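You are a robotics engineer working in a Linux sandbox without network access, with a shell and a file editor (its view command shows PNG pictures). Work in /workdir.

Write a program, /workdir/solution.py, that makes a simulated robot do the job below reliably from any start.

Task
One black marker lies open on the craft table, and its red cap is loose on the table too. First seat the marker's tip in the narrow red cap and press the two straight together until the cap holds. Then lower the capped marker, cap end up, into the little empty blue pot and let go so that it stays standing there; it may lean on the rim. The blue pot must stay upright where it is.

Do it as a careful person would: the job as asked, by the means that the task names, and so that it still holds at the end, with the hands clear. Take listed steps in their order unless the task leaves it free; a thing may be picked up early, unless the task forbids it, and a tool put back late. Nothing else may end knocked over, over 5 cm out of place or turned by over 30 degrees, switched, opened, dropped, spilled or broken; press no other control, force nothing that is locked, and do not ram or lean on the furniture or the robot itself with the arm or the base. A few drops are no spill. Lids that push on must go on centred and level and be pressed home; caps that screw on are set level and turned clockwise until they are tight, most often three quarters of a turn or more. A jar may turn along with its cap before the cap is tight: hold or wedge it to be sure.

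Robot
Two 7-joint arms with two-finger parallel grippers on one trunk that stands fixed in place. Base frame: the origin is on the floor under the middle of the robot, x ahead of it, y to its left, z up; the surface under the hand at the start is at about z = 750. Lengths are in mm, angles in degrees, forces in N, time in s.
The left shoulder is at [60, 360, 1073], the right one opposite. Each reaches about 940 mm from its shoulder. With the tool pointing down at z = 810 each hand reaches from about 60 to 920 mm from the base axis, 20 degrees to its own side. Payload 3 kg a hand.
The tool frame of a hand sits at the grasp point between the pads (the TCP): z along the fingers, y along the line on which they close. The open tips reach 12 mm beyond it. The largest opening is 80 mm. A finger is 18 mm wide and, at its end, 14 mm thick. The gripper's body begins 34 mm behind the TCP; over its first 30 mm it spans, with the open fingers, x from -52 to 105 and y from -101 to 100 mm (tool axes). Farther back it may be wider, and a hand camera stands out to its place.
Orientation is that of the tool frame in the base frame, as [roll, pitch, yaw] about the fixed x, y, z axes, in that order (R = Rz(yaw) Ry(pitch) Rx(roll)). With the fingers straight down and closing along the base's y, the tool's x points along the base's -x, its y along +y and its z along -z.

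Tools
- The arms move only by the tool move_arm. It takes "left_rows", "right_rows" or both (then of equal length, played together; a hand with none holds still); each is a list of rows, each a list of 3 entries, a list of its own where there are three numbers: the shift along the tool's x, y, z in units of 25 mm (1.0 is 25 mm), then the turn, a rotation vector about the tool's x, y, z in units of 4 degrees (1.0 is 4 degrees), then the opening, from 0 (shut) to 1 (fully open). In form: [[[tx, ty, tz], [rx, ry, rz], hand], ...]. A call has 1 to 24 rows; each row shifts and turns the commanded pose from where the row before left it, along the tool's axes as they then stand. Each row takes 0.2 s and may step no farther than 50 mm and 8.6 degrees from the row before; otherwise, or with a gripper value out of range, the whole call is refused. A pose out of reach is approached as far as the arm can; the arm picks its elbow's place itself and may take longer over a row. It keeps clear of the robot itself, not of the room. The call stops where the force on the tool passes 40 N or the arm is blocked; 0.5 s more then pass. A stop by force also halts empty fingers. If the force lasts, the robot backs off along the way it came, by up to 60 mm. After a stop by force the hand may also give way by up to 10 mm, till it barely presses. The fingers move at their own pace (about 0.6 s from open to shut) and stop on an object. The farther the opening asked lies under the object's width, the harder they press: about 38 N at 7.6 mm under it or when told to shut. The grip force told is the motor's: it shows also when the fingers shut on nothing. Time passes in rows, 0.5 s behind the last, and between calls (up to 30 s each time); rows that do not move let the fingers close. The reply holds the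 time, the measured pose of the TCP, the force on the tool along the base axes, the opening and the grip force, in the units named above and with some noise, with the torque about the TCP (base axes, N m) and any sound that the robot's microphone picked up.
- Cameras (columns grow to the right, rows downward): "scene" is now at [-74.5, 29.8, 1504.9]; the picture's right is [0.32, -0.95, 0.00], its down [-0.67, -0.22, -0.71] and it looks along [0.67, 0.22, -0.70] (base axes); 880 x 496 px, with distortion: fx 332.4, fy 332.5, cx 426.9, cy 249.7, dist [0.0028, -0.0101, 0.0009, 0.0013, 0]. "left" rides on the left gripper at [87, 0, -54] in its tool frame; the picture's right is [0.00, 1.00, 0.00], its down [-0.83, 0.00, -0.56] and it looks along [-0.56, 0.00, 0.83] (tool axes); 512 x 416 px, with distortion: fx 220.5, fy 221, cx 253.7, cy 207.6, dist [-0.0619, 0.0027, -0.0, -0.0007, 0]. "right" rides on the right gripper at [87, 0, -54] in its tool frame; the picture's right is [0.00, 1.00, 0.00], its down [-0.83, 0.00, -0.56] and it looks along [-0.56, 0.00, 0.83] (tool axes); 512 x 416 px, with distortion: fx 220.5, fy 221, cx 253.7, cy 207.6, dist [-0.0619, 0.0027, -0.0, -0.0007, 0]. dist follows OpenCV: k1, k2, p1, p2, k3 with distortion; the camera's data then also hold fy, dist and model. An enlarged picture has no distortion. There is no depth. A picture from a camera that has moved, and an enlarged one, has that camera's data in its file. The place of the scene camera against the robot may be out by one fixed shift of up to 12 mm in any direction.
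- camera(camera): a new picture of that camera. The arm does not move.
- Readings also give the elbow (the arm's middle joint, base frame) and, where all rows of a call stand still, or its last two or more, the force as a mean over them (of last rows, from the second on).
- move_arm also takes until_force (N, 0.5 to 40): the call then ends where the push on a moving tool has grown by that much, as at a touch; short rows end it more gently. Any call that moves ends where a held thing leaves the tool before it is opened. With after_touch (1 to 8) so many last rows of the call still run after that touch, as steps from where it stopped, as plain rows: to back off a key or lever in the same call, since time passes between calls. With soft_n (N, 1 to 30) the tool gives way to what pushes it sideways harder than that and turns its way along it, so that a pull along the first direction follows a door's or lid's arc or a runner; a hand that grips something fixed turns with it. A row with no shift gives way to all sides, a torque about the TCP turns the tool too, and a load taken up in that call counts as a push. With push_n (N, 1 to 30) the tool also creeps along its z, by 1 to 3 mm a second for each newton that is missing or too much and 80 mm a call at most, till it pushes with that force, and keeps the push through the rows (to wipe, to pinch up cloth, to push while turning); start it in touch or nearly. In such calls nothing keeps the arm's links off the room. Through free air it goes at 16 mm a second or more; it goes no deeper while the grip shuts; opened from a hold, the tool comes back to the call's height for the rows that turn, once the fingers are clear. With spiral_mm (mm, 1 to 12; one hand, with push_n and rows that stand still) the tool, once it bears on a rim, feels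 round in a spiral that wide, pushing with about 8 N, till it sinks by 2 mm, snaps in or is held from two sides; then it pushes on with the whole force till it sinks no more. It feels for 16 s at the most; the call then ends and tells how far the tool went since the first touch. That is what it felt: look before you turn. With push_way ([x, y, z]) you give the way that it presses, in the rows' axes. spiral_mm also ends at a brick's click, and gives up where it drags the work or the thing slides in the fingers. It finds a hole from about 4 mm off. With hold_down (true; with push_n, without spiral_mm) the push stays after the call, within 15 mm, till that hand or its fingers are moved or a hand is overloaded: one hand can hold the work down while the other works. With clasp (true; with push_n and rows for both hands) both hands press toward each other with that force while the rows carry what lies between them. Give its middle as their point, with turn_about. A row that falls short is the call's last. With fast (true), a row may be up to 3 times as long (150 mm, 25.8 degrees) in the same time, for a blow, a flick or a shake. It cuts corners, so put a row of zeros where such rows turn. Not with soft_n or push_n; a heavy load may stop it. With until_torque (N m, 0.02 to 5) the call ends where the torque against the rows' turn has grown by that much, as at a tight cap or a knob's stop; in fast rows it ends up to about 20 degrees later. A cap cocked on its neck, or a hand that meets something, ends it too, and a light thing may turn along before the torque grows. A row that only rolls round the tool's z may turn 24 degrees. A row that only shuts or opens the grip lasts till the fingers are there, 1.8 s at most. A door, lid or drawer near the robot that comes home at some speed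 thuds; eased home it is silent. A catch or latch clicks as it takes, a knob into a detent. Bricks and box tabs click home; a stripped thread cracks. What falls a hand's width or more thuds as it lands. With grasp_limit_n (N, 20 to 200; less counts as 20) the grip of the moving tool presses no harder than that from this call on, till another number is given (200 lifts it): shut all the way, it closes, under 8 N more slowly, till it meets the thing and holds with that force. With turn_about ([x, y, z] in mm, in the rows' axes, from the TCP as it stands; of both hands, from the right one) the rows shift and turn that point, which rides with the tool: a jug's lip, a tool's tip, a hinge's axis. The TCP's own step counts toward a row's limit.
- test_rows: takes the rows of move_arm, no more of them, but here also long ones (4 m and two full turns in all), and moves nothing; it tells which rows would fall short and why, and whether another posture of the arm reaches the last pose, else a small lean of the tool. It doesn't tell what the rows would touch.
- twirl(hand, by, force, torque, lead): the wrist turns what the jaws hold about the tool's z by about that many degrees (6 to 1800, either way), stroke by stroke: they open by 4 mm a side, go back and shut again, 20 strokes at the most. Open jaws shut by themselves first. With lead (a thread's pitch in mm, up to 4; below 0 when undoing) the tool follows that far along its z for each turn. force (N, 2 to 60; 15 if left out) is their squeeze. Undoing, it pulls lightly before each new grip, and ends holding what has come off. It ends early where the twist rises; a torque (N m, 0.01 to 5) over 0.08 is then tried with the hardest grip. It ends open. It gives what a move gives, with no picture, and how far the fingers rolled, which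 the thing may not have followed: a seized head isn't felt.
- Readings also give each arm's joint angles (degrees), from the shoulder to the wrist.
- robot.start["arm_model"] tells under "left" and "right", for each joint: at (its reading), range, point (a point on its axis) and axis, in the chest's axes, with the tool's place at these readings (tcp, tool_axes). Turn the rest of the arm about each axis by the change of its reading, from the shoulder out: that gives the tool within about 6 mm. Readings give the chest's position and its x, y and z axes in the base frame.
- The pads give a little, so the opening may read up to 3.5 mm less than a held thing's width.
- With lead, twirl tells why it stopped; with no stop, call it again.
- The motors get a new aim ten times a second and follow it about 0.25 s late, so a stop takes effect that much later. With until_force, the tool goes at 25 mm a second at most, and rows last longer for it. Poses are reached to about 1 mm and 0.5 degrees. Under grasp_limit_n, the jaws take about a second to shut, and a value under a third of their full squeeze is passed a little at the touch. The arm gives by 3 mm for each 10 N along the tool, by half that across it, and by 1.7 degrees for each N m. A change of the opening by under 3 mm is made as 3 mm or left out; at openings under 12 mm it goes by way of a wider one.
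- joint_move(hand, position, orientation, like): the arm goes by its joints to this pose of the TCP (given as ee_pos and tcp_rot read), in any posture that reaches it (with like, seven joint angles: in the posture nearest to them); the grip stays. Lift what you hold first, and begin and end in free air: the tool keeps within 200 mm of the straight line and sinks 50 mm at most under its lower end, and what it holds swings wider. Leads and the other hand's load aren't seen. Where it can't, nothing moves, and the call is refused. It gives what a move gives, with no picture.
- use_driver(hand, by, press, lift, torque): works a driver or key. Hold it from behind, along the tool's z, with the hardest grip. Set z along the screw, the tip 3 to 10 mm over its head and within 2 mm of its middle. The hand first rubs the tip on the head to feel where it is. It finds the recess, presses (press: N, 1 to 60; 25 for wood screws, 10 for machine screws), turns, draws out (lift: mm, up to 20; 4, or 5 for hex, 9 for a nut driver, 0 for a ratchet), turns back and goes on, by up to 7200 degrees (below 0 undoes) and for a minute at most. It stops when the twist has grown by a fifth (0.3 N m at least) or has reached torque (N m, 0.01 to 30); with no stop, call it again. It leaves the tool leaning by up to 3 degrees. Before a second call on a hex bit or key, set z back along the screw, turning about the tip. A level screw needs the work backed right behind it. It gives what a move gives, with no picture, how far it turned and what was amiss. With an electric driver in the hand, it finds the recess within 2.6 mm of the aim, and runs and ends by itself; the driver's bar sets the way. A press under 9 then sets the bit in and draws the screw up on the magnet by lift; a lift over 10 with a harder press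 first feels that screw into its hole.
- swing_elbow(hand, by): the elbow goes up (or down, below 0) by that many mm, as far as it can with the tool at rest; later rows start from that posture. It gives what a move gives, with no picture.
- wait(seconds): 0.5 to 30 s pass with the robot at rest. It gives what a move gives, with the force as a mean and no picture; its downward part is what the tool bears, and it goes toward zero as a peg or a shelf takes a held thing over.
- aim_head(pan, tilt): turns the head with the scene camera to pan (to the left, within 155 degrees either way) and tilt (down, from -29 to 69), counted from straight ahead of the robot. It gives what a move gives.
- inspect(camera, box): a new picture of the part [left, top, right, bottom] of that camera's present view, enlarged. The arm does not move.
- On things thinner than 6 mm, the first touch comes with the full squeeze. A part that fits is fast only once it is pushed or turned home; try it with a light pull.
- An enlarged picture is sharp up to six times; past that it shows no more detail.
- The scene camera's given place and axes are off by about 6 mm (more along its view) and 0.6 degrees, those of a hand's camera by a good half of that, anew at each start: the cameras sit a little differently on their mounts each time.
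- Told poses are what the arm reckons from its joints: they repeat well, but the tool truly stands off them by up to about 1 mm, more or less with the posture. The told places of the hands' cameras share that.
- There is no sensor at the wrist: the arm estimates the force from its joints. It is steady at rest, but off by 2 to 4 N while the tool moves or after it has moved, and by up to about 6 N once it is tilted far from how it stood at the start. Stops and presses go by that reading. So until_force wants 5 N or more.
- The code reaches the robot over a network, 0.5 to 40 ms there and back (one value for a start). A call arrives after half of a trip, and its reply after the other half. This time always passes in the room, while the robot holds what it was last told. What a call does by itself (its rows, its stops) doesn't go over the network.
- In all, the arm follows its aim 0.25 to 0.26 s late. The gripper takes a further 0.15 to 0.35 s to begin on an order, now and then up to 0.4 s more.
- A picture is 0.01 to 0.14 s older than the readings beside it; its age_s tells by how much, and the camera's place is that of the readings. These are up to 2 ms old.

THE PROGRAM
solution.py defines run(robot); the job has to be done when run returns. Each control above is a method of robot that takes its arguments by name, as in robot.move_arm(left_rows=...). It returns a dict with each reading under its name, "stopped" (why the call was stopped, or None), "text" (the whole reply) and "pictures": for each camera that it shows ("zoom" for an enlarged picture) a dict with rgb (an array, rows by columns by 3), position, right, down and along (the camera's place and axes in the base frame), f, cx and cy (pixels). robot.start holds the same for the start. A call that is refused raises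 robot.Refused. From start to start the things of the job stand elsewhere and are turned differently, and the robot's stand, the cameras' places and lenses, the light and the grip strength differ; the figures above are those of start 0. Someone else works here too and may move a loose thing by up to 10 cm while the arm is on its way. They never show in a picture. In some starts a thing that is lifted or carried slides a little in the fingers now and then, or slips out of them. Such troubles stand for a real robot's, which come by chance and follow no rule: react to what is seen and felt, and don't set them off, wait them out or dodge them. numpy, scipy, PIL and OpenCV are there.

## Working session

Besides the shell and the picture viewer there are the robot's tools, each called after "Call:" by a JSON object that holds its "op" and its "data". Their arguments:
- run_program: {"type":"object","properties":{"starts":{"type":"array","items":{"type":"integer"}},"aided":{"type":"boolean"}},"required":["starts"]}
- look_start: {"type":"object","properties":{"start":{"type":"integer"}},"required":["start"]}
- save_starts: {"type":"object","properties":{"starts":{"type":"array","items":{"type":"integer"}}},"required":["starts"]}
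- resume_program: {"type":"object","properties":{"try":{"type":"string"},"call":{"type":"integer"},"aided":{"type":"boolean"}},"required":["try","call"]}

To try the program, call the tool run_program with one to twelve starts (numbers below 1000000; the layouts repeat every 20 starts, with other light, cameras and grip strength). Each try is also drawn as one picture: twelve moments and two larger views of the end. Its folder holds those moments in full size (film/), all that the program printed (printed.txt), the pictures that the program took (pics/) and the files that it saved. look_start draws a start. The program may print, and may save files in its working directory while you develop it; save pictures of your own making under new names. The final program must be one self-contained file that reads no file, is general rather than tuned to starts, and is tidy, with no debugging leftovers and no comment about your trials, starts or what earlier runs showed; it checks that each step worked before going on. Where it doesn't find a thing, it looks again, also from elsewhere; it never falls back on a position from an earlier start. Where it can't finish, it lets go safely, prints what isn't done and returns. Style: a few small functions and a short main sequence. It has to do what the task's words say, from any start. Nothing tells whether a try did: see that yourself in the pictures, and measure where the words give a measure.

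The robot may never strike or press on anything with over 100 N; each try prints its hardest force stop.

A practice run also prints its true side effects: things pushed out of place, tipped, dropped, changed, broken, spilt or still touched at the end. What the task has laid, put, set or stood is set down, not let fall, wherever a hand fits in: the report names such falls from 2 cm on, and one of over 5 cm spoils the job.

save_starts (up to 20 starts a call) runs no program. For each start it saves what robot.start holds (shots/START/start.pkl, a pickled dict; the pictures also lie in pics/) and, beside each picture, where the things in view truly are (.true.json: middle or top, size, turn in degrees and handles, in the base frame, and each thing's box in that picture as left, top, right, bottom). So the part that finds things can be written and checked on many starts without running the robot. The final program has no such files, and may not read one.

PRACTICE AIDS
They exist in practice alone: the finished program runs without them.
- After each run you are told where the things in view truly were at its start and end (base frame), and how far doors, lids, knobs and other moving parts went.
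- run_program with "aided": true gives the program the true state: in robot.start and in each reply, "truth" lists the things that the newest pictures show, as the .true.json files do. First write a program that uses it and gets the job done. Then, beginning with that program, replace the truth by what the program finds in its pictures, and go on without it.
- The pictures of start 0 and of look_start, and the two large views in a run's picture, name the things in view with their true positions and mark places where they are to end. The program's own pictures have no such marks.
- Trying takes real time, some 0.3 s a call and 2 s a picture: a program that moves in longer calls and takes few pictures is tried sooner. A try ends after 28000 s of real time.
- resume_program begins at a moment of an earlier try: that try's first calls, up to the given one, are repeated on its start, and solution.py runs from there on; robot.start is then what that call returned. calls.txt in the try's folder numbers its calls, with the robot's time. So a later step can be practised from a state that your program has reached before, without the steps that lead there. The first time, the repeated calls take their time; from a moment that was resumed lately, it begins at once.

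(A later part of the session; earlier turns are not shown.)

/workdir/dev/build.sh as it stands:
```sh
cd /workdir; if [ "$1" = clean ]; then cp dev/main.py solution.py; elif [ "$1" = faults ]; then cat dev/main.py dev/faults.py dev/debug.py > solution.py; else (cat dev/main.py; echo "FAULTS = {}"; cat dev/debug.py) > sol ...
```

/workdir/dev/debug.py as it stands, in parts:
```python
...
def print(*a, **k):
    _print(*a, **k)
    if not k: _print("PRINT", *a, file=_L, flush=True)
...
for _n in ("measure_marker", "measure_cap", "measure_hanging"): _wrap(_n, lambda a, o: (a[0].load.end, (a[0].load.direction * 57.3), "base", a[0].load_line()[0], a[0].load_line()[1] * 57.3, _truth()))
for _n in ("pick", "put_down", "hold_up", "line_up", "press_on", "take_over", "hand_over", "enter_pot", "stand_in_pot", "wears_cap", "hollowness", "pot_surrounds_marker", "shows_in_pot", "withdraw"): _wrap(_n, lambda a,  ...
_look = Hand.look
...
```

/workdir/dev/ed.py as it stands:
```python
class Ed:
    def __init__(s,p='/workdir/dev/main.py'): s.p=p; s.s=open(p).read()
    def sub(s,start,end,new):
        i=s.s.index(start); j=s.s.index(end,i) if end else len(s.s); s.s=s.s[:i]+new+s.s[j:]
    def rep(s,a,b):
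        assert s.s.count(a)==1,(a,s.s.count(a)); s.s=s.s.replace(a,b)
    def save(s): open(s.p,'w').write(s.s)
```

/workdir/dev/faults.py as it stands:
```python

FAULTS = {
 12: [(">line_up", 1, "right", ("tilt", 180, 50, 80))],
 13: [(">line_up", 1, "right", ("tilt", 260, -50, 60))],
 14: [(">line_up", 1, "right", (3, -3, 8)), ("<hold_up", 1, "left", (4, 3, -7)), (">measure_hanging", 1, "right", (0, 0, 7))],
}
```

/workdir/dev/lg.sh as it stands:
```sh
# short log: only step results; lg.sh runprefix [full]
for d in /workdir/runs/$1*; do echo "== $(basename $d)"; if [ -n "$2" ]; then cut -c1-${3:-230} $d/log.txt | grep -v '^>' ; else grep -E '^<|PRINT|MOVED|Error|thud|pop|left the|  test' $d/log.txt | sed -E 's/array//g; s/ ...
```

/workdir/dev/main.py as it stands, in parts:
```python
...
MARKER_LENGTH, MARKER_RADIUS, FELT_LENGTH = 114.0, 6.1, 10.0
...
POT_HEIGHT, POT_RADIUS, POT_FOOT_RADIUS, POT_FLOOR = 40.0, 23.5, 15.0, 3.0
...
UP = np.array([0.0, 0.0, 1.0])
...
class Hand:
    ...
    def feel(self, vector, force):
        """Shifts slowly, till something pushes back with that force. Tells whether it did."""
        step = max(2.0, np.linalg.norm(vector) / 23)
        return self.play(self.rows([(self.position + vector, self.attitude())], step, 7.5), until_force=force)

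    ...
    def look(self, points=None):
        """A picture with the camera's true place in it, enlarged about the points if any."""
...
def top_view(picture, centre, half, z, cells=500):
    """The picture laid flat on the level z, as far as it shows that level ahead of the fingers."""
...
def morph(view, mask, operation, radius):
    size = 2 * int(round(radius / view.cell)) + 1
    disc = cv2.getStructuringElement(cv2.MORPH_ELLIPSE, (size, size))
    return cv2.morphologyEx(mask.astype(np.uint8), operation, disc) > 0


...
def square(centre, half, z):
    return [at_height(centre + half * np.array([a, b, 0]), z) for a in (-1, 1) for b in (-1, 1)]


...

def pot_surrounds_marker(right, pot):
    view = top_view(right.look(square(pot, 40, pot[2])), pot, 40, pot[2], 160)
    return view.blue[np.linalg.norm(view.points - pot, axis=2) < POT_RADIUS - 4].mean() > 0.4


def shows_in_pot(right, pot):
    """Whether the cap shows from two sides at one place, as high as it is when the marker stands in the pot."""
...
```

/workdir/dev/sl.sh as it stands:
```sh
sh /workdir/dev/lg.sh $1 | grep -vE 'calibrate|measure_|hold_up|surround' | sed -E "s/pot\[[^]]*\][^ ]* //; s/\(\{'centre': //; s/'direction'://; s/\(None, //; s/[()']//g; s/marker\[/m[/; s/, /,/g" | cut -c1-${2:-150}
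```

Call:
{"op": "run_program", "data": {"starts": [36,37,38,22,33,41,45,50], "aided": true}}

```text
start 36: the program ran to its end; ended at 120 s after 82 calls; force stops 0; side effects: none; picture: runs/019_start36/film.png
truly, at the start (base frame, mm): red marker middle [520.0, 7.0, 756.0], turned 180.0 degrees; painted mini pot middle [655.0, -370.0, 770.0], turned 59.0 degrees; lemon yellow marker cap middle [780.0, 193.0, 838.0], turned -175.0 degrees; royal blue marker cap middle [816.0, 186.0, 858.0], turned 3.0 degrees; white marker cap middle [787.0, 219.0, 839.0], turned 165.0 degrees; grey marker cap middle [793.0, 164.0, 845.0], turned -116.0 degrees; lilac marker cap middle [820.0, 173.0, 858.0], turned 160.0 degrees; ivory marker cap middle [828.0, 196.0, 857.0], turned 30.0 degrees; pale pink marker cap middle [812.0, 236.0, 840.0], turned 7.0 degrees; mint marker cap middle [806.0, 148.0, 842.0], turned -126.0 degrees; violet marker cap middle [841.0, 177.0, 849.0], turned -38.0 degrees; salmon marker cap middle [841.0, 161.0, 848.0], turned -87.0 degrees; petrol marker cap middle [833.0, 245.0, 839.0], turned 38.0 degrees; bunny tail middle [754.0, 123.0, 799.0], turned 180.0 degrees; grass green marker cap middle [865.0, 214.0, 857.0], turned 144.0 degrees; lime marker cap middle [863.0, 181.0, 850.0], turned -23.0 degrees
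truly, at the end (base frame, mm): red marker middle [655.0, -349.0, 802.0], turned 86.0 degrees; painted mini pot middle [655.0, -370.0, 770.0], turned 59.0 degrees; red marker cap middle [654.0, -324.0, 842.0], turned -98.0 degrees; clay-filled pot middle [779.0, 367.0, 770.0], turned 30.0 degrees; clay-filled pot middle [800.0, 442.0, 770.0], turned 180.0 degrees; white marker cap middle [787.0, 219.0, 839.0], turned 165.0 degrees; lemon yellow marker cap middle [780.0, 193.0, 838.0], turned -175.0 degrees; pale pink marker cap middle [812.0, 236.0, 840.0], turned 7.0 degrees; foam brush middle [807.0, 528.0, 763.0], turned -164.0 degrees; clay-filled pot middle [853.0, 382.0, 770.0], turned -40.0 degrees; foam brush middle [827.0, 503.0, 765.0], turned -179.0 degrees; glitter tube middle [830.0, 297.0, 758.0], turned -167.0 degrees; steel dish middle [829.0, 298.0, 756.0], turned 180.0 degrees; cotton boll middle [748.0, 137.0, 791.0], turned 180.0 degrees; petrol marker cap middle [833.0, 245.0, 839.0], turned 38.0 degrees; foam brush middle [829.0, 515.0, 756.0], turned 161.0 degrees
The capped marker stands in the blue pot.

start 37: the program ran to its end; ended at 122 s after 87 calls; force stops 0; side effects: none; picture: runs/019_start37/film.png
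truly, at the start (base frame, mm): red marker middle [470.0, 57.0, 756.0], turned 180.0 degrees; painted mini pot middle [506.0, -378.0, 770.0], turned 73.0 degrees; statice sprig middle [691.0, 149.0, 793.0], turned 180.0 degrees; grey marker cap middle [743.0, 214.0, 845.0], turned -116.0 degrees; straw flower middle [720.0, 154.0, 799.0], turned 180.0 degrees; bunny tail middle [704.0, 173.0, 799.0], turned 180.0 degrees; seed head middle [706.0, 146.0, 794.0], turned 180.0 degrees; mint marker cap middle [756.0, 198.0, 842.0], turned -126.0 degrees; small cotton boll middle [687.0, 159.0, 788.0], turned 180.0 degrees; lemon yellow marker cap middle [730.0, 243.0, 838.0], turned -175.0 degrees; lilac marker cap middle [770.0, 224.0, 858.0], turned 160.0 degrees; royal blue marker cap middle [766.0, 236.0, 858.0], turned 3.0 degrees; cotton boll middle [698.0, 187.0, 791.0], turned 180.0 degrees; berry sprig middle [727.0, 165.0, 795.0], turned 180.0 degrees; paper blossom middle [725.0, 191.0, 793.0], turned 180.0 degrees; ivory marker cap middle [778.0, 246.0, 857.0], turned 30.0 degrees
truly, at the end (base frame, mm): red marker middle [508.0, -359.0, 802.0], turned 92.0 degrees; painted mini pot middle [507.0, -380.0, 770.0], turned 73.0 degrees; red marker cap middle [508.0, -335.0, 843.0], turned -92.0 degrees; clay-filled pot middle [729.0, 417.0, 770.0], turned 30.0 degrees; clay-filled pot middle [750.0, 492.0, 770.0], turned 180.0 degrees; white marker cap middle [738.0, 269.0, 839.0], turned 165.0 degrees; lemon yellow marker cap middle [730.0, 243.0, 838.0], turned -175.0 degrees; pale pink marker cap middle [762.0, 286.0, 840.0], turned 7.0 degrees; cotton boll middle [698.0, 187.0, 791.0], turned 180.0 degrees; petrol marker cap middle [783.0, 295.0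, 839.0], turned 38.0 degrees; grey marker cap middle [743.0, 214.0, 845.0], turned -116.0 degrees; glitter tube middle [780.0, 347.0, 758.0], turned -167.0 degrees; steel dish middle [779.0, 348.0, 756.0], turned 180.0 degrees; royal blue marker cap middle [766.0, 236.0, 858.0], turned 3.0 degrees; bunny tail middle [704.0, 173.0, 799.0], turned 180.0 degrees; small cotton boll middle [687.0, 159.0, 788.0], turned 180.0 degrees
The capped marker stands in the blue pot.

start 38: the program ran to its end; ended at 119 s after 84 calls; force stops 0; side effects: none; picture: runs/019_start38/film.png
truly, at the start (base frame, mm): red marker middle [420.0, 57.0, 756.0], turned 180.0 degrees; painted mini pot middle [568.0, -263.0, 770.0], turned 143.0 degrees; royal blue marker cap middle [716.0, 236.0, 858.0], turned 3.0 degrees; lilac marker cap middle [720.0, 224.0, 858.0], turned 160.0 degrees; grey marker cap middle [693.0, 214.0, 845.0], turned -116.0 degrees; ivory marker cap middle [728.0, 246.0, 857.0], turned 30.0 degrees; lemon yellow marker cap middle [680.0, 243.0, 838.0], turned -175.0 degrees; mint marker cap middle [706.0, 198.0, 842.0], turned -126.0 degrees; white marker cap middle [688.0, 269.0, 839.0], turned 165.0 degrees; salmon marker cap middle [741.0, 211.0, 848.0], turned -87.0 degrees; violet marker cap middle [741.0, 227.0, 849.0], turned -38.0 degrees; pale pink marker cap middle [712.0, 286.0, 840.0], turned 7.0 degrees; golden yellow marker cap middle [758.0, 196.0, 847.0], turned -67.0 degrees; lime marker cap middle [763.0, 231.0, 850.0], turned -23.0 degrees; grass green marker cap middle [765.0, 264.0, 857.0], turned 144.0 degrees; magenta marker cap middle [773.0, 198.0, 849.0], turned -77.0 degrees
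truly, at the end (base frame, mm): red marker middle [567.0, -242.0, 802.0], turned 98.0 degrees; painted mini pot middle [568.0, -264.0, 770.0], turned 143.0 degrees; red marker cap middle [567.0, -218.0, 843.0], turned -90.0 degrees; clay-filled pot middle [679.0, 417.0, 770.0], turned 30.0 degrees; white marker cap middle [688.0, 269.0, 839.0], turned 165.0 degrees; lemon yellow marker cap middle [680.0, 243.0, 838.0], turned -175.0 degrees; pale pink marker cap middle [712.0, 286.0, 840.0], turned 7.0 degrees; petrol marker cap middle [733.0, 295.0, 839.0], turned 38.0 degrees; glitter tube middle [730.0, 347.0, 758.0], turned -167.0 degrees; steel dish middle [729.0, 348.0, 756.0], turned 180.0 degrees; cotton boll middle [648.0, 187.0, 791.0], turned 180.0 degrees; grey marker cap middle [693.0, 214.0, 845.0], turned -116.0 degrees; clay-filled pot middle [753.0, 432.0, 770.0], turned -40.0 degrees; royal blue marker cap middle [716.0, 236.0, 858.0], turned 3.0 degrees; white marker middle [700.0, 243.0, 801.0], turned 165.0 degrees; ivory marker cap middle [728.0, 246.0, 857.0], turned 30.0 degrees
The capped marker stands in the blue pot.

start 22: the program ran to its end; ended at 124 s after 84 calls; force stops 0; side effects: none; picture: runs/019_start22/film.png
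truly, at the start (base frame, mm): red marker middle [520.0, 107.0, 756.0], turned -180.0 degrees; painted mini pot middle [634.0, -211.0, 770.0], turned 152.0 degrees; lemon yellow marker cap middle [780.0, 293.0, 838.0], turned -175.0 degrees; grey marker cap middle [793.0, 264.0, 845.0], turned -116.0 degrees; white marker cap middle [787.0, 319.0, 839.0], turned 165.0 degrees; royal blue marker cap middle [815.0, 286.0, 858.0], turned 3.0 degrees; red marker cap middle [518.0, 200.0, 770.0], turned 180.0 degrees; lilac marker cap middle [819.0, 274.0, 858.0], turned 160.0 degrees; mint marker cap middle [806.0, 248.0, 842.0], turned -126.0 degrees; bunny tail middle [754.0, 223.0, 799.0], turned -180.0 degrees; cotton boll middle [748.0, 238.0, 791.0], turned -180.0 degrees; statice sprig middle [741.0, 199.0, 793.0], turned 180.0 degrees; ivory marker cap middle [828.0, 297.0, 857.0], turned 30.0 degrees; small cotton boll middle [737.0, 209.0, 788.0], turned 180.0 degrees; pale pink marker cap middle [811.0, 336.0, 840.0], turned 7.0 degrees; straw flower middle [770.0, 204.0, 799.0], turned -180.0 degrees
truly, at the end (base frame, mm): red marker middle [633.0, -189.0, 802.0], turned 88.0 degrees; painted mini pot middle [634.0, -211.0, 770.0], turned 152.0 degrees; red marker cap middle [633.0, -165.0, 842.0], turned -91.0 degrees; clay-filled pot middle [778.0, 468.0, 770.0], turned 30.0 degrees; white marker cap middle [787.0, 319.0, 839.0], turned 165.0 degrees; lemon yellow marker cap middle [780.0, 293.0, 838.0], turned -175.0 degrees; cotton boll middle [748.0, 238.0, 791.0], turned -180.0 degrees; small cotton boll middle [737.0, 209.0, 788.0], turned 180.0 degrees; pale pink marker cap middle [811.0, 336.0, 840.0], turned 7.0 degrees; bunny tail middle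 [754.0, 223.0, 799.0], turned -180.0 degrees; statice sprig middle [741.0, 199.0, 793.0], turned 180.0 degrees; grey marker cap middle [793.0, 264.0, 845.0], turned -116.0 degrees; paper blossom middle [775.0, 241.0, 793.0], turned 180.0 degrees; clay-filled pot middle [800.0, 542.0, 770.0], turned 180.0 degrees; royal blue marker cap middle [815.0, 286.0, 858.0], turned 3.0 degrees; white marker middle [800.0, 293.0, 801.0], turned 165.0 degrees
The capped marker stands in the blue pot.

start 33: the program ran to its end; ended at 123 s after 84 calls; force stops 0; side effects: none; picture: runs/019_start33/film.png
truly, at the start (base frame, mm): red marker middle [470.0, 57.0, 756.0], turned -180.0 degrees; painted mini pot middle [701.0, -167.0, 770.0], turned -35.0 degrees; lemon yellow marker cap middle [730.0, 243.0, 838.0], turned -175.0 degrees; grey marker cap middle [743.0, 214.0, 845.0], turned -116.0 degrees; white marker cap middle [737.0, 269.0, 839.0], turned 165.0 degrees; royal blue marker cap middle [765.0, 236.0, 858.0], turned 3.0 degrees; lilac marker cap middle [769.0, 224.0, 858.0], turned 160.0 degrees; mint marker cap middle [756.0, 198.0, 842.0], turned -126.0 degrees; ivory marker cap middle [778.0, 247.0, 857.0], turned 30.0 degrees; pale pink marker cap middle [761.0, 286.0, 840.0], turned 7.0 degrees; bunny tail middle [704.0, 173.0, 799.0], turned -180.0 degrees; statice sprig middle [691.0, 149.0, 793.0], turned 180.0 degrees; cotton boll middle [698.0, 188.0, 791.0], turned -180.0 degrees; red marker cap middle [468.0, 150.0, 770.0], turned 180.0 degrees; small cotton boll middle [687.0, 159.0, 788.0], turned 180.0 degrees; straw flower middle [720.0, 154.0, 799.0], turned -180.0 degrees
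truly, at the end (base frame, mm): red marker middle [702.0, -145.0, 802.0], turned 92.0 degrees; painted mini pot middle [701.0, -167.0, 770.0], turned -35.0 degrees; red marker cap middle [702.0, -121.0, 842.0], turned -90.0 degrees; seed head middle [706.0, 146.0, 794.0], turned 180.0 degrees; clay-filled pot middle [728.0, 418.0, 770.0], turned 30.0 degrees; statice sprig middle [691.0, 149.0, 793.0], turned 180.0 degrees; straw flower middle [720.0, 154.0, 799.0], turned -180.0 degrees; label sheet middle [862.0, 64.0, 758.0], turned 179.0 degrees; flat-back gem middle [689.0, 133.0, 752.0], turned -180.0 degrees; small cotton boll middle [687.0, 159.0, 788.0], turned 180.0 degrees; berry sprig middle [727.0, 165.0, 795.0], turned 180.0 degrees; bunny tail middle [704.0, 173.0, 799.0], turned -180.0 degrees; clay-filled pot middle [750.0, 492.0, 770.0], turned 180.0 degrees; dried flower pot middle [712.0, 162.0, 770.0], turned 180.0 degrees; white marker cap middle [737.0, 269.0, 839.0], turned 165.0 degrees; mint marker cap middle [756.0, 198.0, 842.0], turned -126.0 degrees
The capped marker stands in the blue pot.

start 41: the program ran to its end; ended at 230 s after 154 calls; force stops 0; side effects: none; picture: runs/019_start41/film.png
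truly, at the start (base frame, mm): red marker middle [470.0, 7.0, 756.0], turned -180.0 degrees; painted mini pot middle [503.0, -348.0, 770.0], turned 85.0 degrees; red marker cap middle [468.0, 100.0, 770.0], turned 180.0 degrees; statice sprig middle [691.0, 99.0, 793.0], turned 180.0 degrees; small cotton boll middle [687.0, 109.0, 788.0], turned 180.0 degrees; bunny tail middle [704.0, 123.0, 799.0], turned -180.0 degrees; seed head middle [706.0, 96.0, 794.0], turned 180.0 degrees; straw flower middle [720.0, 104.0, 799.0], turned -180.0 degrees; cotton boll middle [698.0, 138.0, 791.0], turned -180.0 degrees; grey marker cap middle [743.0, 164.0, 845.0], turned -116.0 degrees; lemon yellow marker cap middle [730.0, 193.0, 838.0], turned -175.0 degrees; berry sprig middle [727.0, 115.0, 795.0], turned 180.0 degrees; mint marker cap middle [756.0, 148.0, 842.0], turned -126.0 degrees; paper blossom middle [725.0, 141.0, 793.0], turned 180.0 degrees; dried flower pot middle [712.0, 112.0, 770.0], turned 180.0 degrees; royal blue marker cap middle [765.0, 186.0, 858.0], turned 3.0 degrees
truly, at the end (base frame, mm): red marker middle [504.0, -326.0, 802.0], turned 28.0 degrees; painted mini pot middle [503.0, -348.0, 770.0], turned 85.0 degrees; red marker cap middle [503.0, -300.0, 841.0], turned 148.0 degrees; clay-filled pot middle [728.0, 368.0, 770.0], turned 30.0 degrees; clay-filled pot middle [750.0, 442.0, 770.0], turned 180.0 degrees; sponge middle [625.0, 690.0, 766.0]; white marker cap middle [737.0, 219.0, 839.0], turned 165.0 degrees; pale pink marker cap middle [761.0, 236.0, 840.0], turned 7.0 degrees; lemon yellow marker cap middle [730.0, 193.0, 838.0], turned -175.0 degrees; foam brush middle [757.0, 528.0, 763.0], turned -163.0 degrees;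 clay-filled pot middle [803.0, 382.0, 770.0], turned -40.0 degrees; foam brush middle [776.0, 503.0, 765.0], turned -179.0 degrees; glitter tube middle [780.0, 297.0, 758.0], turned -167.0 degrees; steel dish middle [779.0, 298.0, 756.0], turned -180.0 degrees; petrol marker cap middle [783.0, 245.0, 839.0], turned 38.0 degrees; foam brush middle [779.0, 515.0, 756.0], turned 161.0 degrees
Trouble: a thing has slipped out of the fingers.
Trouble: a thing has slipped out of the fingers.
The capped marker stands in the blue pot.

start 45: the program ran to its end; ended at 128 s after 91 calls; force stops 0; side effects: none; picture: runs/019_start45/film.png
truly, at the start (base frame, mm): red marker middle [470.0, 107.0, 756.0], turned 180.0 degrees; painted mini pot middle [656.0, -245.0, 770.0], turned -80.0 degrees; lemon yellow marker cap middle [730.0, 293.0, 838.0], turned -175.0 degrees; white marker cap middle [738.0, 319.0, 839.0], turned 165.0 degrees; royal blue marker cap middle [766.0, 286.0, 858.0], turned 3.0 degrees; grey marker cap middle [743.0, 264.0, 845.0], turned -116.0 degrees; lilac marker cap middle [770.0, 274.0, 858.0], turned 160.0 degrees; ivory marker cap middle [778.0, 296.0, 857.0], turned 30.0 degrees; pale pink marker cap middle [762.0, 336.0, 840.0], turned 7.0 degrees; mint marker cap middle [756.0, 248.0, 842.0], turned -126.0 degrees; petrol marker cap middle [783.0, 345.0, 839.0], turned 38.0 degrees; violet marker cap middle [791.0, 277.0, 849.0], turned -38.0 degrees; bunny tail middle [704.0, 223.0, 799.0], turned 180.0 degrees; salmon marker cap middle [791.0, 261.0, 848.0], turned -87.0 degrees; cotton boll middle [698.0, 237.0, 791.0], turned 180.0 degrees; grass green marker cap middle [815.0, 314.0, 857.0], turned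 144.0 degrees
truly, at the end (base frame, mm): red marker middle [655.0, -225.0, 802.0], turned 89.0 degrees; painted mini pot middle [656.0, -246.0, 770.0], turned -80.0 degrees; red marker cap middle [655.0, -201.0, 843.0], turned -91.0 degrees; clay-filled pot middle [729.0, 467.0, 770.0], turned 30.0 degrees; white marker cap middle [738.0, 319.0, 839.0], turned 165.0 degrees; lemon yellow marker cap middle [730.0, 293.0, 838.0], turned -175.0 degrees; cotton boll middle [698.0, 237.0, 791.0], turned 180.0 degrees; pale pink marker cap middle [762.0, 336.0, 840.0], turned 7.0 degrees; grey marker cap middle [743.0, 264.0, 845.0], turned -116.0 degrees; bunny tail middle [704.0, 223.0, 799.0], turned 180.0 degrees; paper blossom middle [725.0, 241.0, 793.0], turned 180.0 degrees; statice sprig middle [691.0, 199.0, 793.0], turned 180.0 degrees; royal blue marker cap middle [766.0, 286.0, 858.0], turned 3.0 degrees; petrol marker cap middle [783.0, 345.0, 839.0], turned 38.0 degrees; white marker middle [751.0, 293.0, 801.0], turned 165.0 degrees; ivory marker cap middle [778.0, 296.0, 857.0], turned 30.0 degrees
The capped marker stands in the blue pot.

start 50: the program ran to its end; ended at 121 s after 88 calls; force stops 0; side effects: none; picture: runs/019_start50/film.png
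truly, at the start (base frame, mm): red marker middle [520.0, 57.0, 756.0], turned 180.0 degrees; painted mini pot middle [597.0, -270.0, 770.0], turned -101.0 degrees; lemon yellow marker cap middle [780.0, 243.0, 838.0], turned -175.0 degrees; white marker cap middle [788.0, 269.0, 839.0], turned 165.0 degrees; grey marker cap middle [793.0, 214.0, 845.0], turned -116.0 degrees; royal blue marker cap middle [816.0, 236.0, 858.0], turned 3.0 degrees; lilac marker cap middle [820.0, 223.0, 858.0], turned 160.0 degrees; ivory marker cap middle [828.0, 246.0, 857.0], turned 30.0 degrees; pale pink marker cap middle [812.0, 286.0, 840.0], turned 7.0 degrees; mint marker cap middle [806.0, 198.0, 842.0], turned -126.0 degrees; bunny tail middle [754.0, 173.0, 799.0], turned 180.0 degrees; petrol marker cap middle [833.0, 295.0, 839.0], turned 38.0 degrees; violet marker cap middle [841.0, 227.0, 849.0], turned -38.0 degrees; cotton boll middle [748.0, 187.0, 791.0], turned 180.0 degrees; salmon marker cap middle [841.0, 211.0, 848.0], turned -87.0 degrees; statice sprig middle [741.0, 149.0, 793.0], turned 180.0 degrees
truly, at the end (base frame, mm): red marker middle [597.0, -252.0, 802.0], turned 89.0 degrees; painted mini pot middle [597.0, -273.0, 770.0], turned -101.0 degrees; red marker cap middle [597.0, -228.0, 843.0], turned -90.0 degrees; clay-filled pot middle [779.0, 417.0, 770.0], turned 30.0 degrees; clay-filled pot middle [800.0, 492.0, 770.0], turned 180.0 degrees; white marker cap middle [788.0, 269.0, 839.0], turned 165.0 degrees; lemon yellow marker cap middle [780.0, 243.0, 838.0], turned -175.0 degrees; pale pink marker cap middle [812.0, 286.0, 840.0], turned 7.0 degrees; cotton boll middle [748.0, 187.0, 791.0], turned 180.0 degrees; small cotton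 boll middle [737.0, 159.0, 788.0], turned 180.0 degrees; grey marker cap middle [793.0, 214.0, 845.0], turned -116.0 degrees; bunny tail middle [754.0, 173.0, 799.0], turned 180.0 degrees; petrol marker cap middle [833.0, 295.0, 839.0], turned 38.0 degrees; paper blossom middle [775.0, 191.0, 793.0], turned 180.0 degrees; glitter tube middle [830.0, 347.0, 758.0], turned -167.0 degrees; steel dish middle [829.0, 348.0, 756.0], turned 180.0 degrees
The capped marker stands in the blue pot.
```

```bash
cd /workdir
sh dev/sl.sh 019_start41 170; grep -l MOVED runs/019*/log.txt; grep -h MOVED runs/019*/log.txt; grep -B2 "left the" runs/019_start41/log.txt | cut -c1-220; grep -h "measure_marker" runs/019*/log.txt | grep '^<' | sed -E 's/array//g; s/ +/ /g' | cut -c1-75 | awk 'NR%2==0'
```

```text
== 019_start41
< study_pot [ 504.1,-347.1,790. ]},m[470,7,756]y-180t90 cap[468,100,770]y180t0
< study_marker [468.5,4.2,756.1], [ 0.,1.,-0.]},m[470,7,756]y-180t90 cap[468,100,770]y180t0
< pick m[469,8,838]y179t94 cap[468,100,770]y180t0
< wears_cap False,m[469,8,838]y179t94 cap[468,100,770]y180t0
< study_cap [469.3,101.6,790. ], [-0.,-0.,-1.]},m[420,430,887]y-90t97 cap[468,100,770]y180t0
< study_cap [469.2,101.7,790. ], [-0.,-0.,-1.]},m[420,430,887]y-90t97 cap[468,100,770]y180t0
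< pick m[420,430,887]y-90t97 cap[469,101,838]y-180t0
 #56 t76.1 r n5 uf [488.6,-54.2,970.1] [-180.0,0.2,179.9] F [0.2,0.3,-0.1] w 11.2 0.0 g 24.5 q [ 8 4 28 130 -3 46 38] thud stopped in row 5 right hand: the held thing lef
PRINT Trouble: a thing has slipped out of the fingers.
< withdraw m[450,411,926]y3t15 cap[491,-14,756]y178t90
< wears_cap False,m[451,411,926]y3t15 cap[491,-14,756]y178t90
< hollowness np.float32-0.0913174,m[450,411,925]y3t15 cap[491,-14,756]y178t90
< hollowness np.float320.3334211,m[450,411,925]y3t15 cap[491,-14,756]y178t90
< study_cap [491. ,-12.7,757. ], [-0.,-1.,-0.]},m[450,411,925]y3t15 cap[491,-14,756]y178t90
< pick m[450,411,925]y3t15 cap[489,-14,838]y-180t90
 #84 t119.2 r n24 uf [497.0,-116.8,963.3] [-177.4,78.1,-51.6] F [0.5,2.4,-0.2] w 11.2 0.0 g 24.5 q [ -8 26 16 117 56 93 -144] thud stopped in row 21 right hand: the held 
PRINT Trouble: a thing has slipped out of the fingers.
< withdraw m[450,409,922]y3t16 cap[480,-35,756]y-15t90
< wears_cap False,m[450,409,922]y3t16 cap[480,-35,756]y-15t90
< hollowness np.float32-0.11859673,m[450,411,924]y3t16 cap[480,-35,756]y-15t90
< hollowness np.float320.39314687,m[450,411,924]y3t16 cap[480,-35,756]y-15t90
< study_cap [479.3,-33.9,757. ], [-0.3,-1. ,-0. ]},m[450,411,924]y3t16 cap[480,-35,756]y-15t90
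< pick m[450,411,924]y3t16 cap[480,-35,841]y-17t90
< line_up m[491,-10,871]y3t18 cap[490,-31,941]y115t18
< press_on m[491,-6,862]y3t19 cap[490,-19,907]y115t18
< take_over m[491,-5,862]y3t17 cap[490,-17,907]y115t17
< hand_over m[490,-22,879]y-52t1 cap[491,-20,926]y59t1
< study_pot [ 504.2,-346.5,790. ]},m[502,-305,878]y-52t0 cap[503,-303,925]y59t0
< enter_pot [ 504.2,-346.5,751.8],m[506,-347,810]y37t0 cap[504,-346,857]y149t0
< stand_in_pot m[504,-326,802]y28t33 cap[503,-300,841]y148t33
< shows_in_pot True,m[504,-326,802]y28t33 cap[503,-300,841]y148t33
PRINT The capped marker stands in the blue pot.
  #55 t74.6 l n6 uf [489.3, 8.9, 850.9] [7.9, -90.0, 82.0] F [0.7, -0.4, 3.6] w 11.2 14.0 g 30.6 q [ -1  38  20 129 102  75  12]  
< hold_up (None, 'marker[489, -10, 878]y3t15 pot[503, -348, 770]y85t0 cap[489, -101, 919]y-180t0')
  #56 t76.1 r n5 uf [488.6, -54.2, 970.1] [-180.0, 0.2, 179.9] F [0.2, 0.3, -0.1] w 11.2 0.0 g 24.5 q [  8   4  28 130  -3  46  38] thud stopped in row 5 (right hand): the held thing left the tool; the commanded 
--
  #83 t114.6 l n14 uf [490.7, 9.8, 850.9] [5.3, -90.0, 84.8] F [1.5, -1.7, 2.4] w 11.2 13.6 g 30.6 q [ -3  38  22 128 101  74  12]  
< hold_up (None, 'marker[491, -10, 876]y3t15 pot[503, -348, 770]y85t0 cap[480, -99, 921]y91t91')
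  #84 t119.2 r n24 uf [497.0, -116.8, 963.3] [-177.4, 78.1, -51.6] F [0.5, 2.4, -0.2] w 11.2 0.0 g 24.5 q [  -8   26   16  117   56   93 -144] thud stopped in row 21 (right hand): the held thing left the tool; the comman
< measure_marker (([85.9, 1. , 8.9]), ([57.3, -0. , 0.2]), 'base', ([487.7,
< measure_marker (([84.8, 1.2, 7.8]), ([57.3, -0. , -0.1]), 'base', ([487.4
< measure_marker (([81.7, 1.6, 16.8]), ([57.1, -0. , 5. ]), 'base', ([487.7
< measure_marker (([84.4, 0.8, 7.4]), ([57.3, 0. , -0.2]), 'base', ([488.4,
< measure_marker (([85.2, 0.9, 6.8]), ([57.3, -0. , 0.1]), 'base', ([489.3,
< measure_marker (([75. , 1.4, 35.2]), ([54.5, -0.1, 17.7]), 'base', ([489.
< measure_marker (([74.6, 1.5, 36.6]), ([54.5, -0.1, 17.7]), 'base', ([489.
< measure_marker (([85.3, 0. , 11.7]), ([57.3, 0.1, 1.8]), 'base', ([490. ,
< measure_marker (([85.3, 0.1, 12.2]), ([57.3, 0.1, 1.4]), 'base', ([489.9,
< measure_marker (([85.5, -1.2, 8.2]), ([57.3, 0. , -0. ]), 'base', ([490.6
```

```bash
cd /workdir; cat > /tmp/ps.py <<'E'
import sys,pickle,glob,re,numpy as np,cv2
sys.path.insert(0,'/workdir/dev')
from main import *
ims=[]
for d in sorted(glob.glob('/workdir/runs/01[89]*')):
    P=pickle.load(open(d+'/pics.pkl','rb')); L=open(d+'/log.txt').read().split('\n')
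    for i,l in enumerate(L):
        if l.startswith('< pot_surr'):
            p=P[int(re.search(r'\[(\d+)\]',L[i-1]).group(1))]; pot=np.mean(p['pts'],0)
            view=top_view(p,pot,40,pot[2],160)
            b=view.points[view.blue]; h=cv2.moments(cv2.convexHull(b[:,:2].astype(np.float32)))
            print(d[-10:],(np.array([h['m10'],h['m01']])/h['m00']-pot[:2]).round(1),view.blue[np.linalg.norm(view.points - pot, axis=2) < POT_RADIUS - 4].mean().round(2), (np.array(p['truth']['painted mini pot']['centre'])-pot)[:2].round(1))
            ims.append(cv2.resize(p['rgb'][...,::-1],(300,260)))
cv2.imwrite('/tmp/a.png',np.vstack([np.hstack(ims[:4]),np.hstack(ims[4:8])]))
E
python3 /tmp/ps.py
```

```text
18_start12 [-1.  -3.1] 0.75 [-2.8  0.3]
18_start13 [-0.2 -3.2] 0.74 [-0.2  1.5]
18_start19 [-1.3 -1.7] 0.83 [-0.8  1.2]
018_start4 [-1.6 -1.6] 0.76 [-2.5  0.6]
19_start22 [-1.7 -1.7] 0.83 [-0.1  0.7]
19_start33 [-0.5 -0.5] 0.87 [-0.6 -1.1]
19_start36 [-1.6 -4.1] 0.73 [ 0.3 -0.4]
19_start37 [-1.  -1.4] 0.88 [-1.7 -0.2]
19_start38 [-0.9 -2.7] 0.79 [1.  0.2]
19_start41 [-2.  -1.5] 0.86 [-1.2 -1.5]
19_start45 [-1.3 -2.8] 0.8 [0.3 1.3]
19_start50 [-1.2 -2.9] 0.8 [-1.4  1.2]
```

View /tmp/a.png

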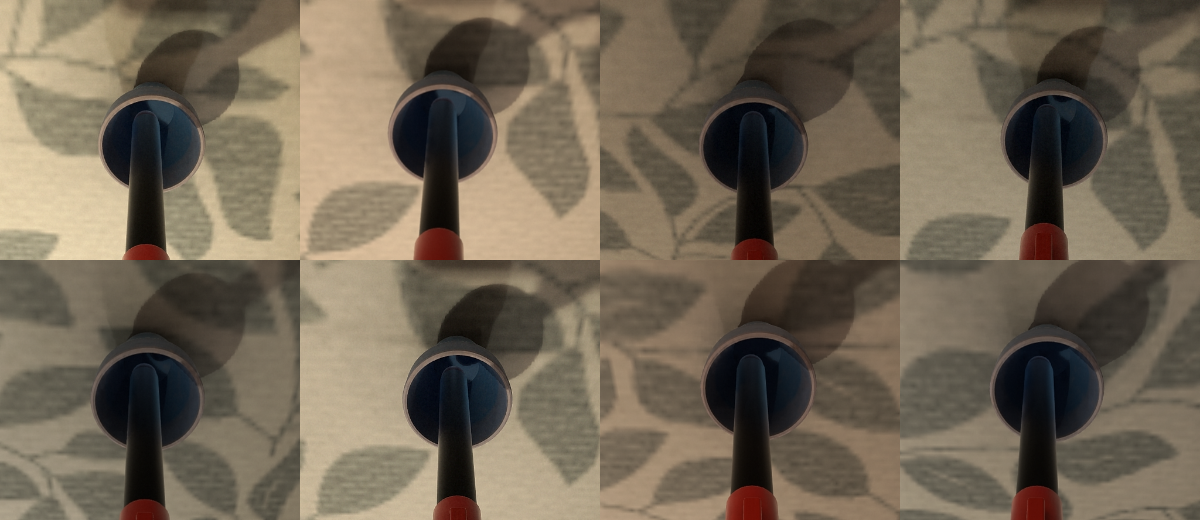

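```bash
cd /workdir/dev; cat > /tmp/e.py <<'E'
import sys; sys.path.insert(0,'/workdir/dev')
from ed import Ed
e=Ed()
e.sub('def pot_surrounds_marker(','def shows_in_pot(','''def pot_is_at(right, pot):
    """Whether the pot still shows there, round the hanging marker."""
    view = top_view(right.look(square(pot, 45, pot[2])), pot, 45, pot[2], 180)
    blue = view.points[morph(view, view.blue, cv2.MORPH_OPEN, 1.5)]
    return len(blue) * view.cell ** 2 > 300 and np.linalg.norm(np.percentile(blue, [2, 98], axis=0).mean(0) - pot) < 9


''')
e.rep("if not right.feel((POT_FLOOR - POT_HEIGHT) * UP, 6) and pot_surrounds_marker(right, pot):",
      "if pot_is_at(right, pot) and not right.feel((POT_FLOOR - POT_HEIGHT) * UP, 6) and pot_is_at(right, pot):")
e.save()
E
python3 /tmp/e.py; sed -i 's/"pot_surrounds_marker"/"pot_is_at"/' debug.py; sed -i 's/surround/pot_is_at True/' sl.sh; sh build.sh dbg
cat > /tmp/ps.py <<'E'
import sys,pickle,glob,re,numpy as np,cv2
sys.path.insert(0,'/workdir/dev')
from main import *
ims=[]
for d in sorted(glob.glob('/workdir/runs/'+sys.argv[1])):
    P=pickle.load(open(d+'/pics.pkl','rb')); L=open(d+'/log.txt').read().split('\n')
    out=[]
    for i,l in enumerate(L):
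        if l.startswith('< pot_surr') or l.startswith('< pot_is'):
            p=P[int(re.search(r'\[(\d+)\]',L[i-1]).group(1))]; pot=np.mean(p['pts'],0)
            view=top_view(p,pot,45,pot[2],180)
            blue = view.points[morph(view, view.blue, cv2.MORPH_OPEN, 1.5)]
            out+=[int(len(blue)*view.cell**2),(np.percentile(blue, [2, 98], axis=0).mean(0) - pot)[:2].round(1)]
        if l.startswith('< measure_hang'):
            p=P[int(re.search(r'\[(\d+)\]',L[i-1]).group(1))]; tail=np.mean(p['pts'],0)
            view = top_view(p, tail, 30, tail[2], 200)
            glow = cv2.GaussianBlur(view.glow, (0, 0), 0.8 / view.cell)
            edge = view.points[glow > (1 + glow.max()) / 2]
            out+=['glow %.2f ptp %.0f'%(glow.max(),np.ptp(edge,axis=0).max()),(edge.mean(0) - 0.5 * MARKER_RADIUS * p['tool'][:, 0]-tail)[:2].round(1),'|']
            ims.append(cv2.resize(p['rgb'][...,::-1],(250,220)))
    print(d[-10:],*out)
while len(ims)%6: ims.append(ims[0]*0)
cv2.imwrite('/tmp/a.png',np.vstack([np.hstack(ims[i:i+6]) for i in range(0,len(ims),6)]))
E
python3 /tmp/ps.py '01[89]*'
```

```text
18_start12 glow 1.36 ptp 7 [5.4 1.6] | 941 [-0.3 -5.3]
18_start13 glow 1.26 ptp 7 [ 2.2 -1.1] | 961 [ 0. -5.]
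18_start19 glow 1.31 ptp 8 [-3.6  0.4] | 1020 [-0.6 -5. ]
018_start4 glow 1.24 ptp 7 [0.7 1. ] | 937 [-1. -5.]
19_start22 glow 1.36 ptp 7 [-1.8  0. ] | 1055 [-1.8 -3.8]
19_start33 glow 1.26 ptp 7 [2.1 1.2] | 1102 [ 0.  -3.3]
19_start36 glow 1.30 ptp 8 [2.2 0.5] | 924 [-1.3 -5.1]
19_start37 glow 1.32 ptp 6 [-0.8  1.3] | 1111 [-0.3 -3. ]
19_start38 glow 1.28 ptp 8 [-1.9  0.8] | 985 [-0.8 -4.5]
19_start41 glow 1.35 ptp 7 [-0.1  0.5] | 1013 [-2.3 -4.5]
19_start45 glow 1.29 ptp 7 [-0.9  1.2] | 982 [-0.6 -5. ]
19_start50 glow 1.26 ptp 8 [-1.7 -0.5] | 1061 [-1.  -3.3]
```

View /tmp/a.png

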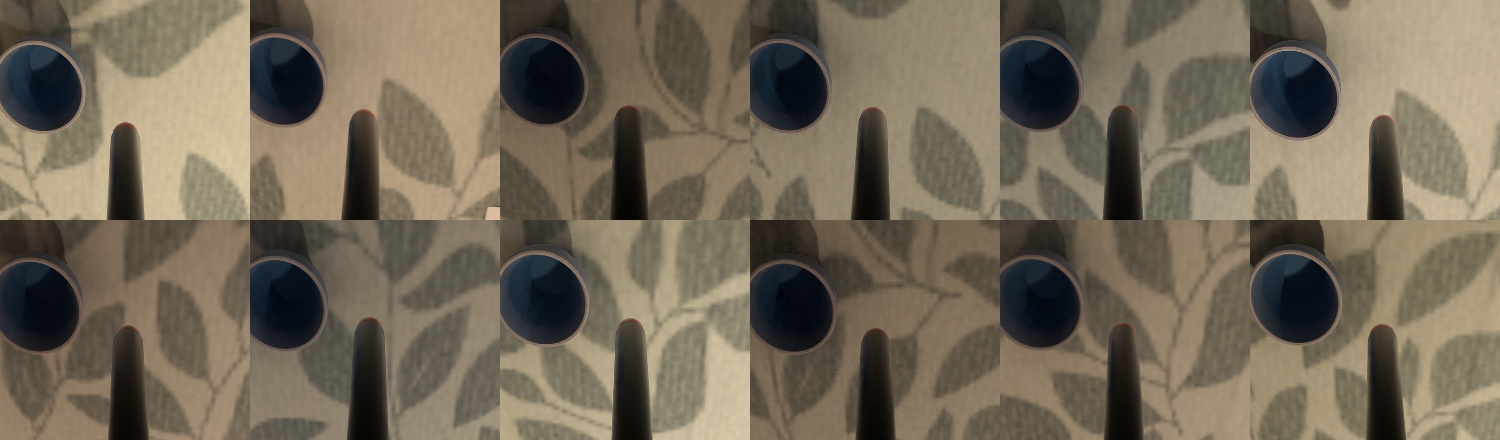

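```bash
cd /workdir/dev; cat > /tmp/e.py <<'E'
import sys; sys.path.insert(0,'/workdir/dev')
from ed import Ed
e=Ed()
e.sub('def pot_is_at(','def shows_in_pot(','''def pot_is_at(right, pot):
    """Whether the pot still shows there, round the hanging marker."""
    middle = pot - 8 * UP
    view = top_view(right.look(square(middle, 45, middle[2])), middle, 45, middle[2], 180)
    blue = view.points[morph(view, view.blue, cv2.MORPH_OPEN, 1.5)]
    return (len(blue) * view.cell ** 2 > 300
            and np.linalg.norm(np.percentile(blue, [2, 98], axis=0).mean(0) - middle) < 8)


''')
e.save()
E
python3 /tmp/e.py; sh build.sh dbg
```

```text
(no output)
```

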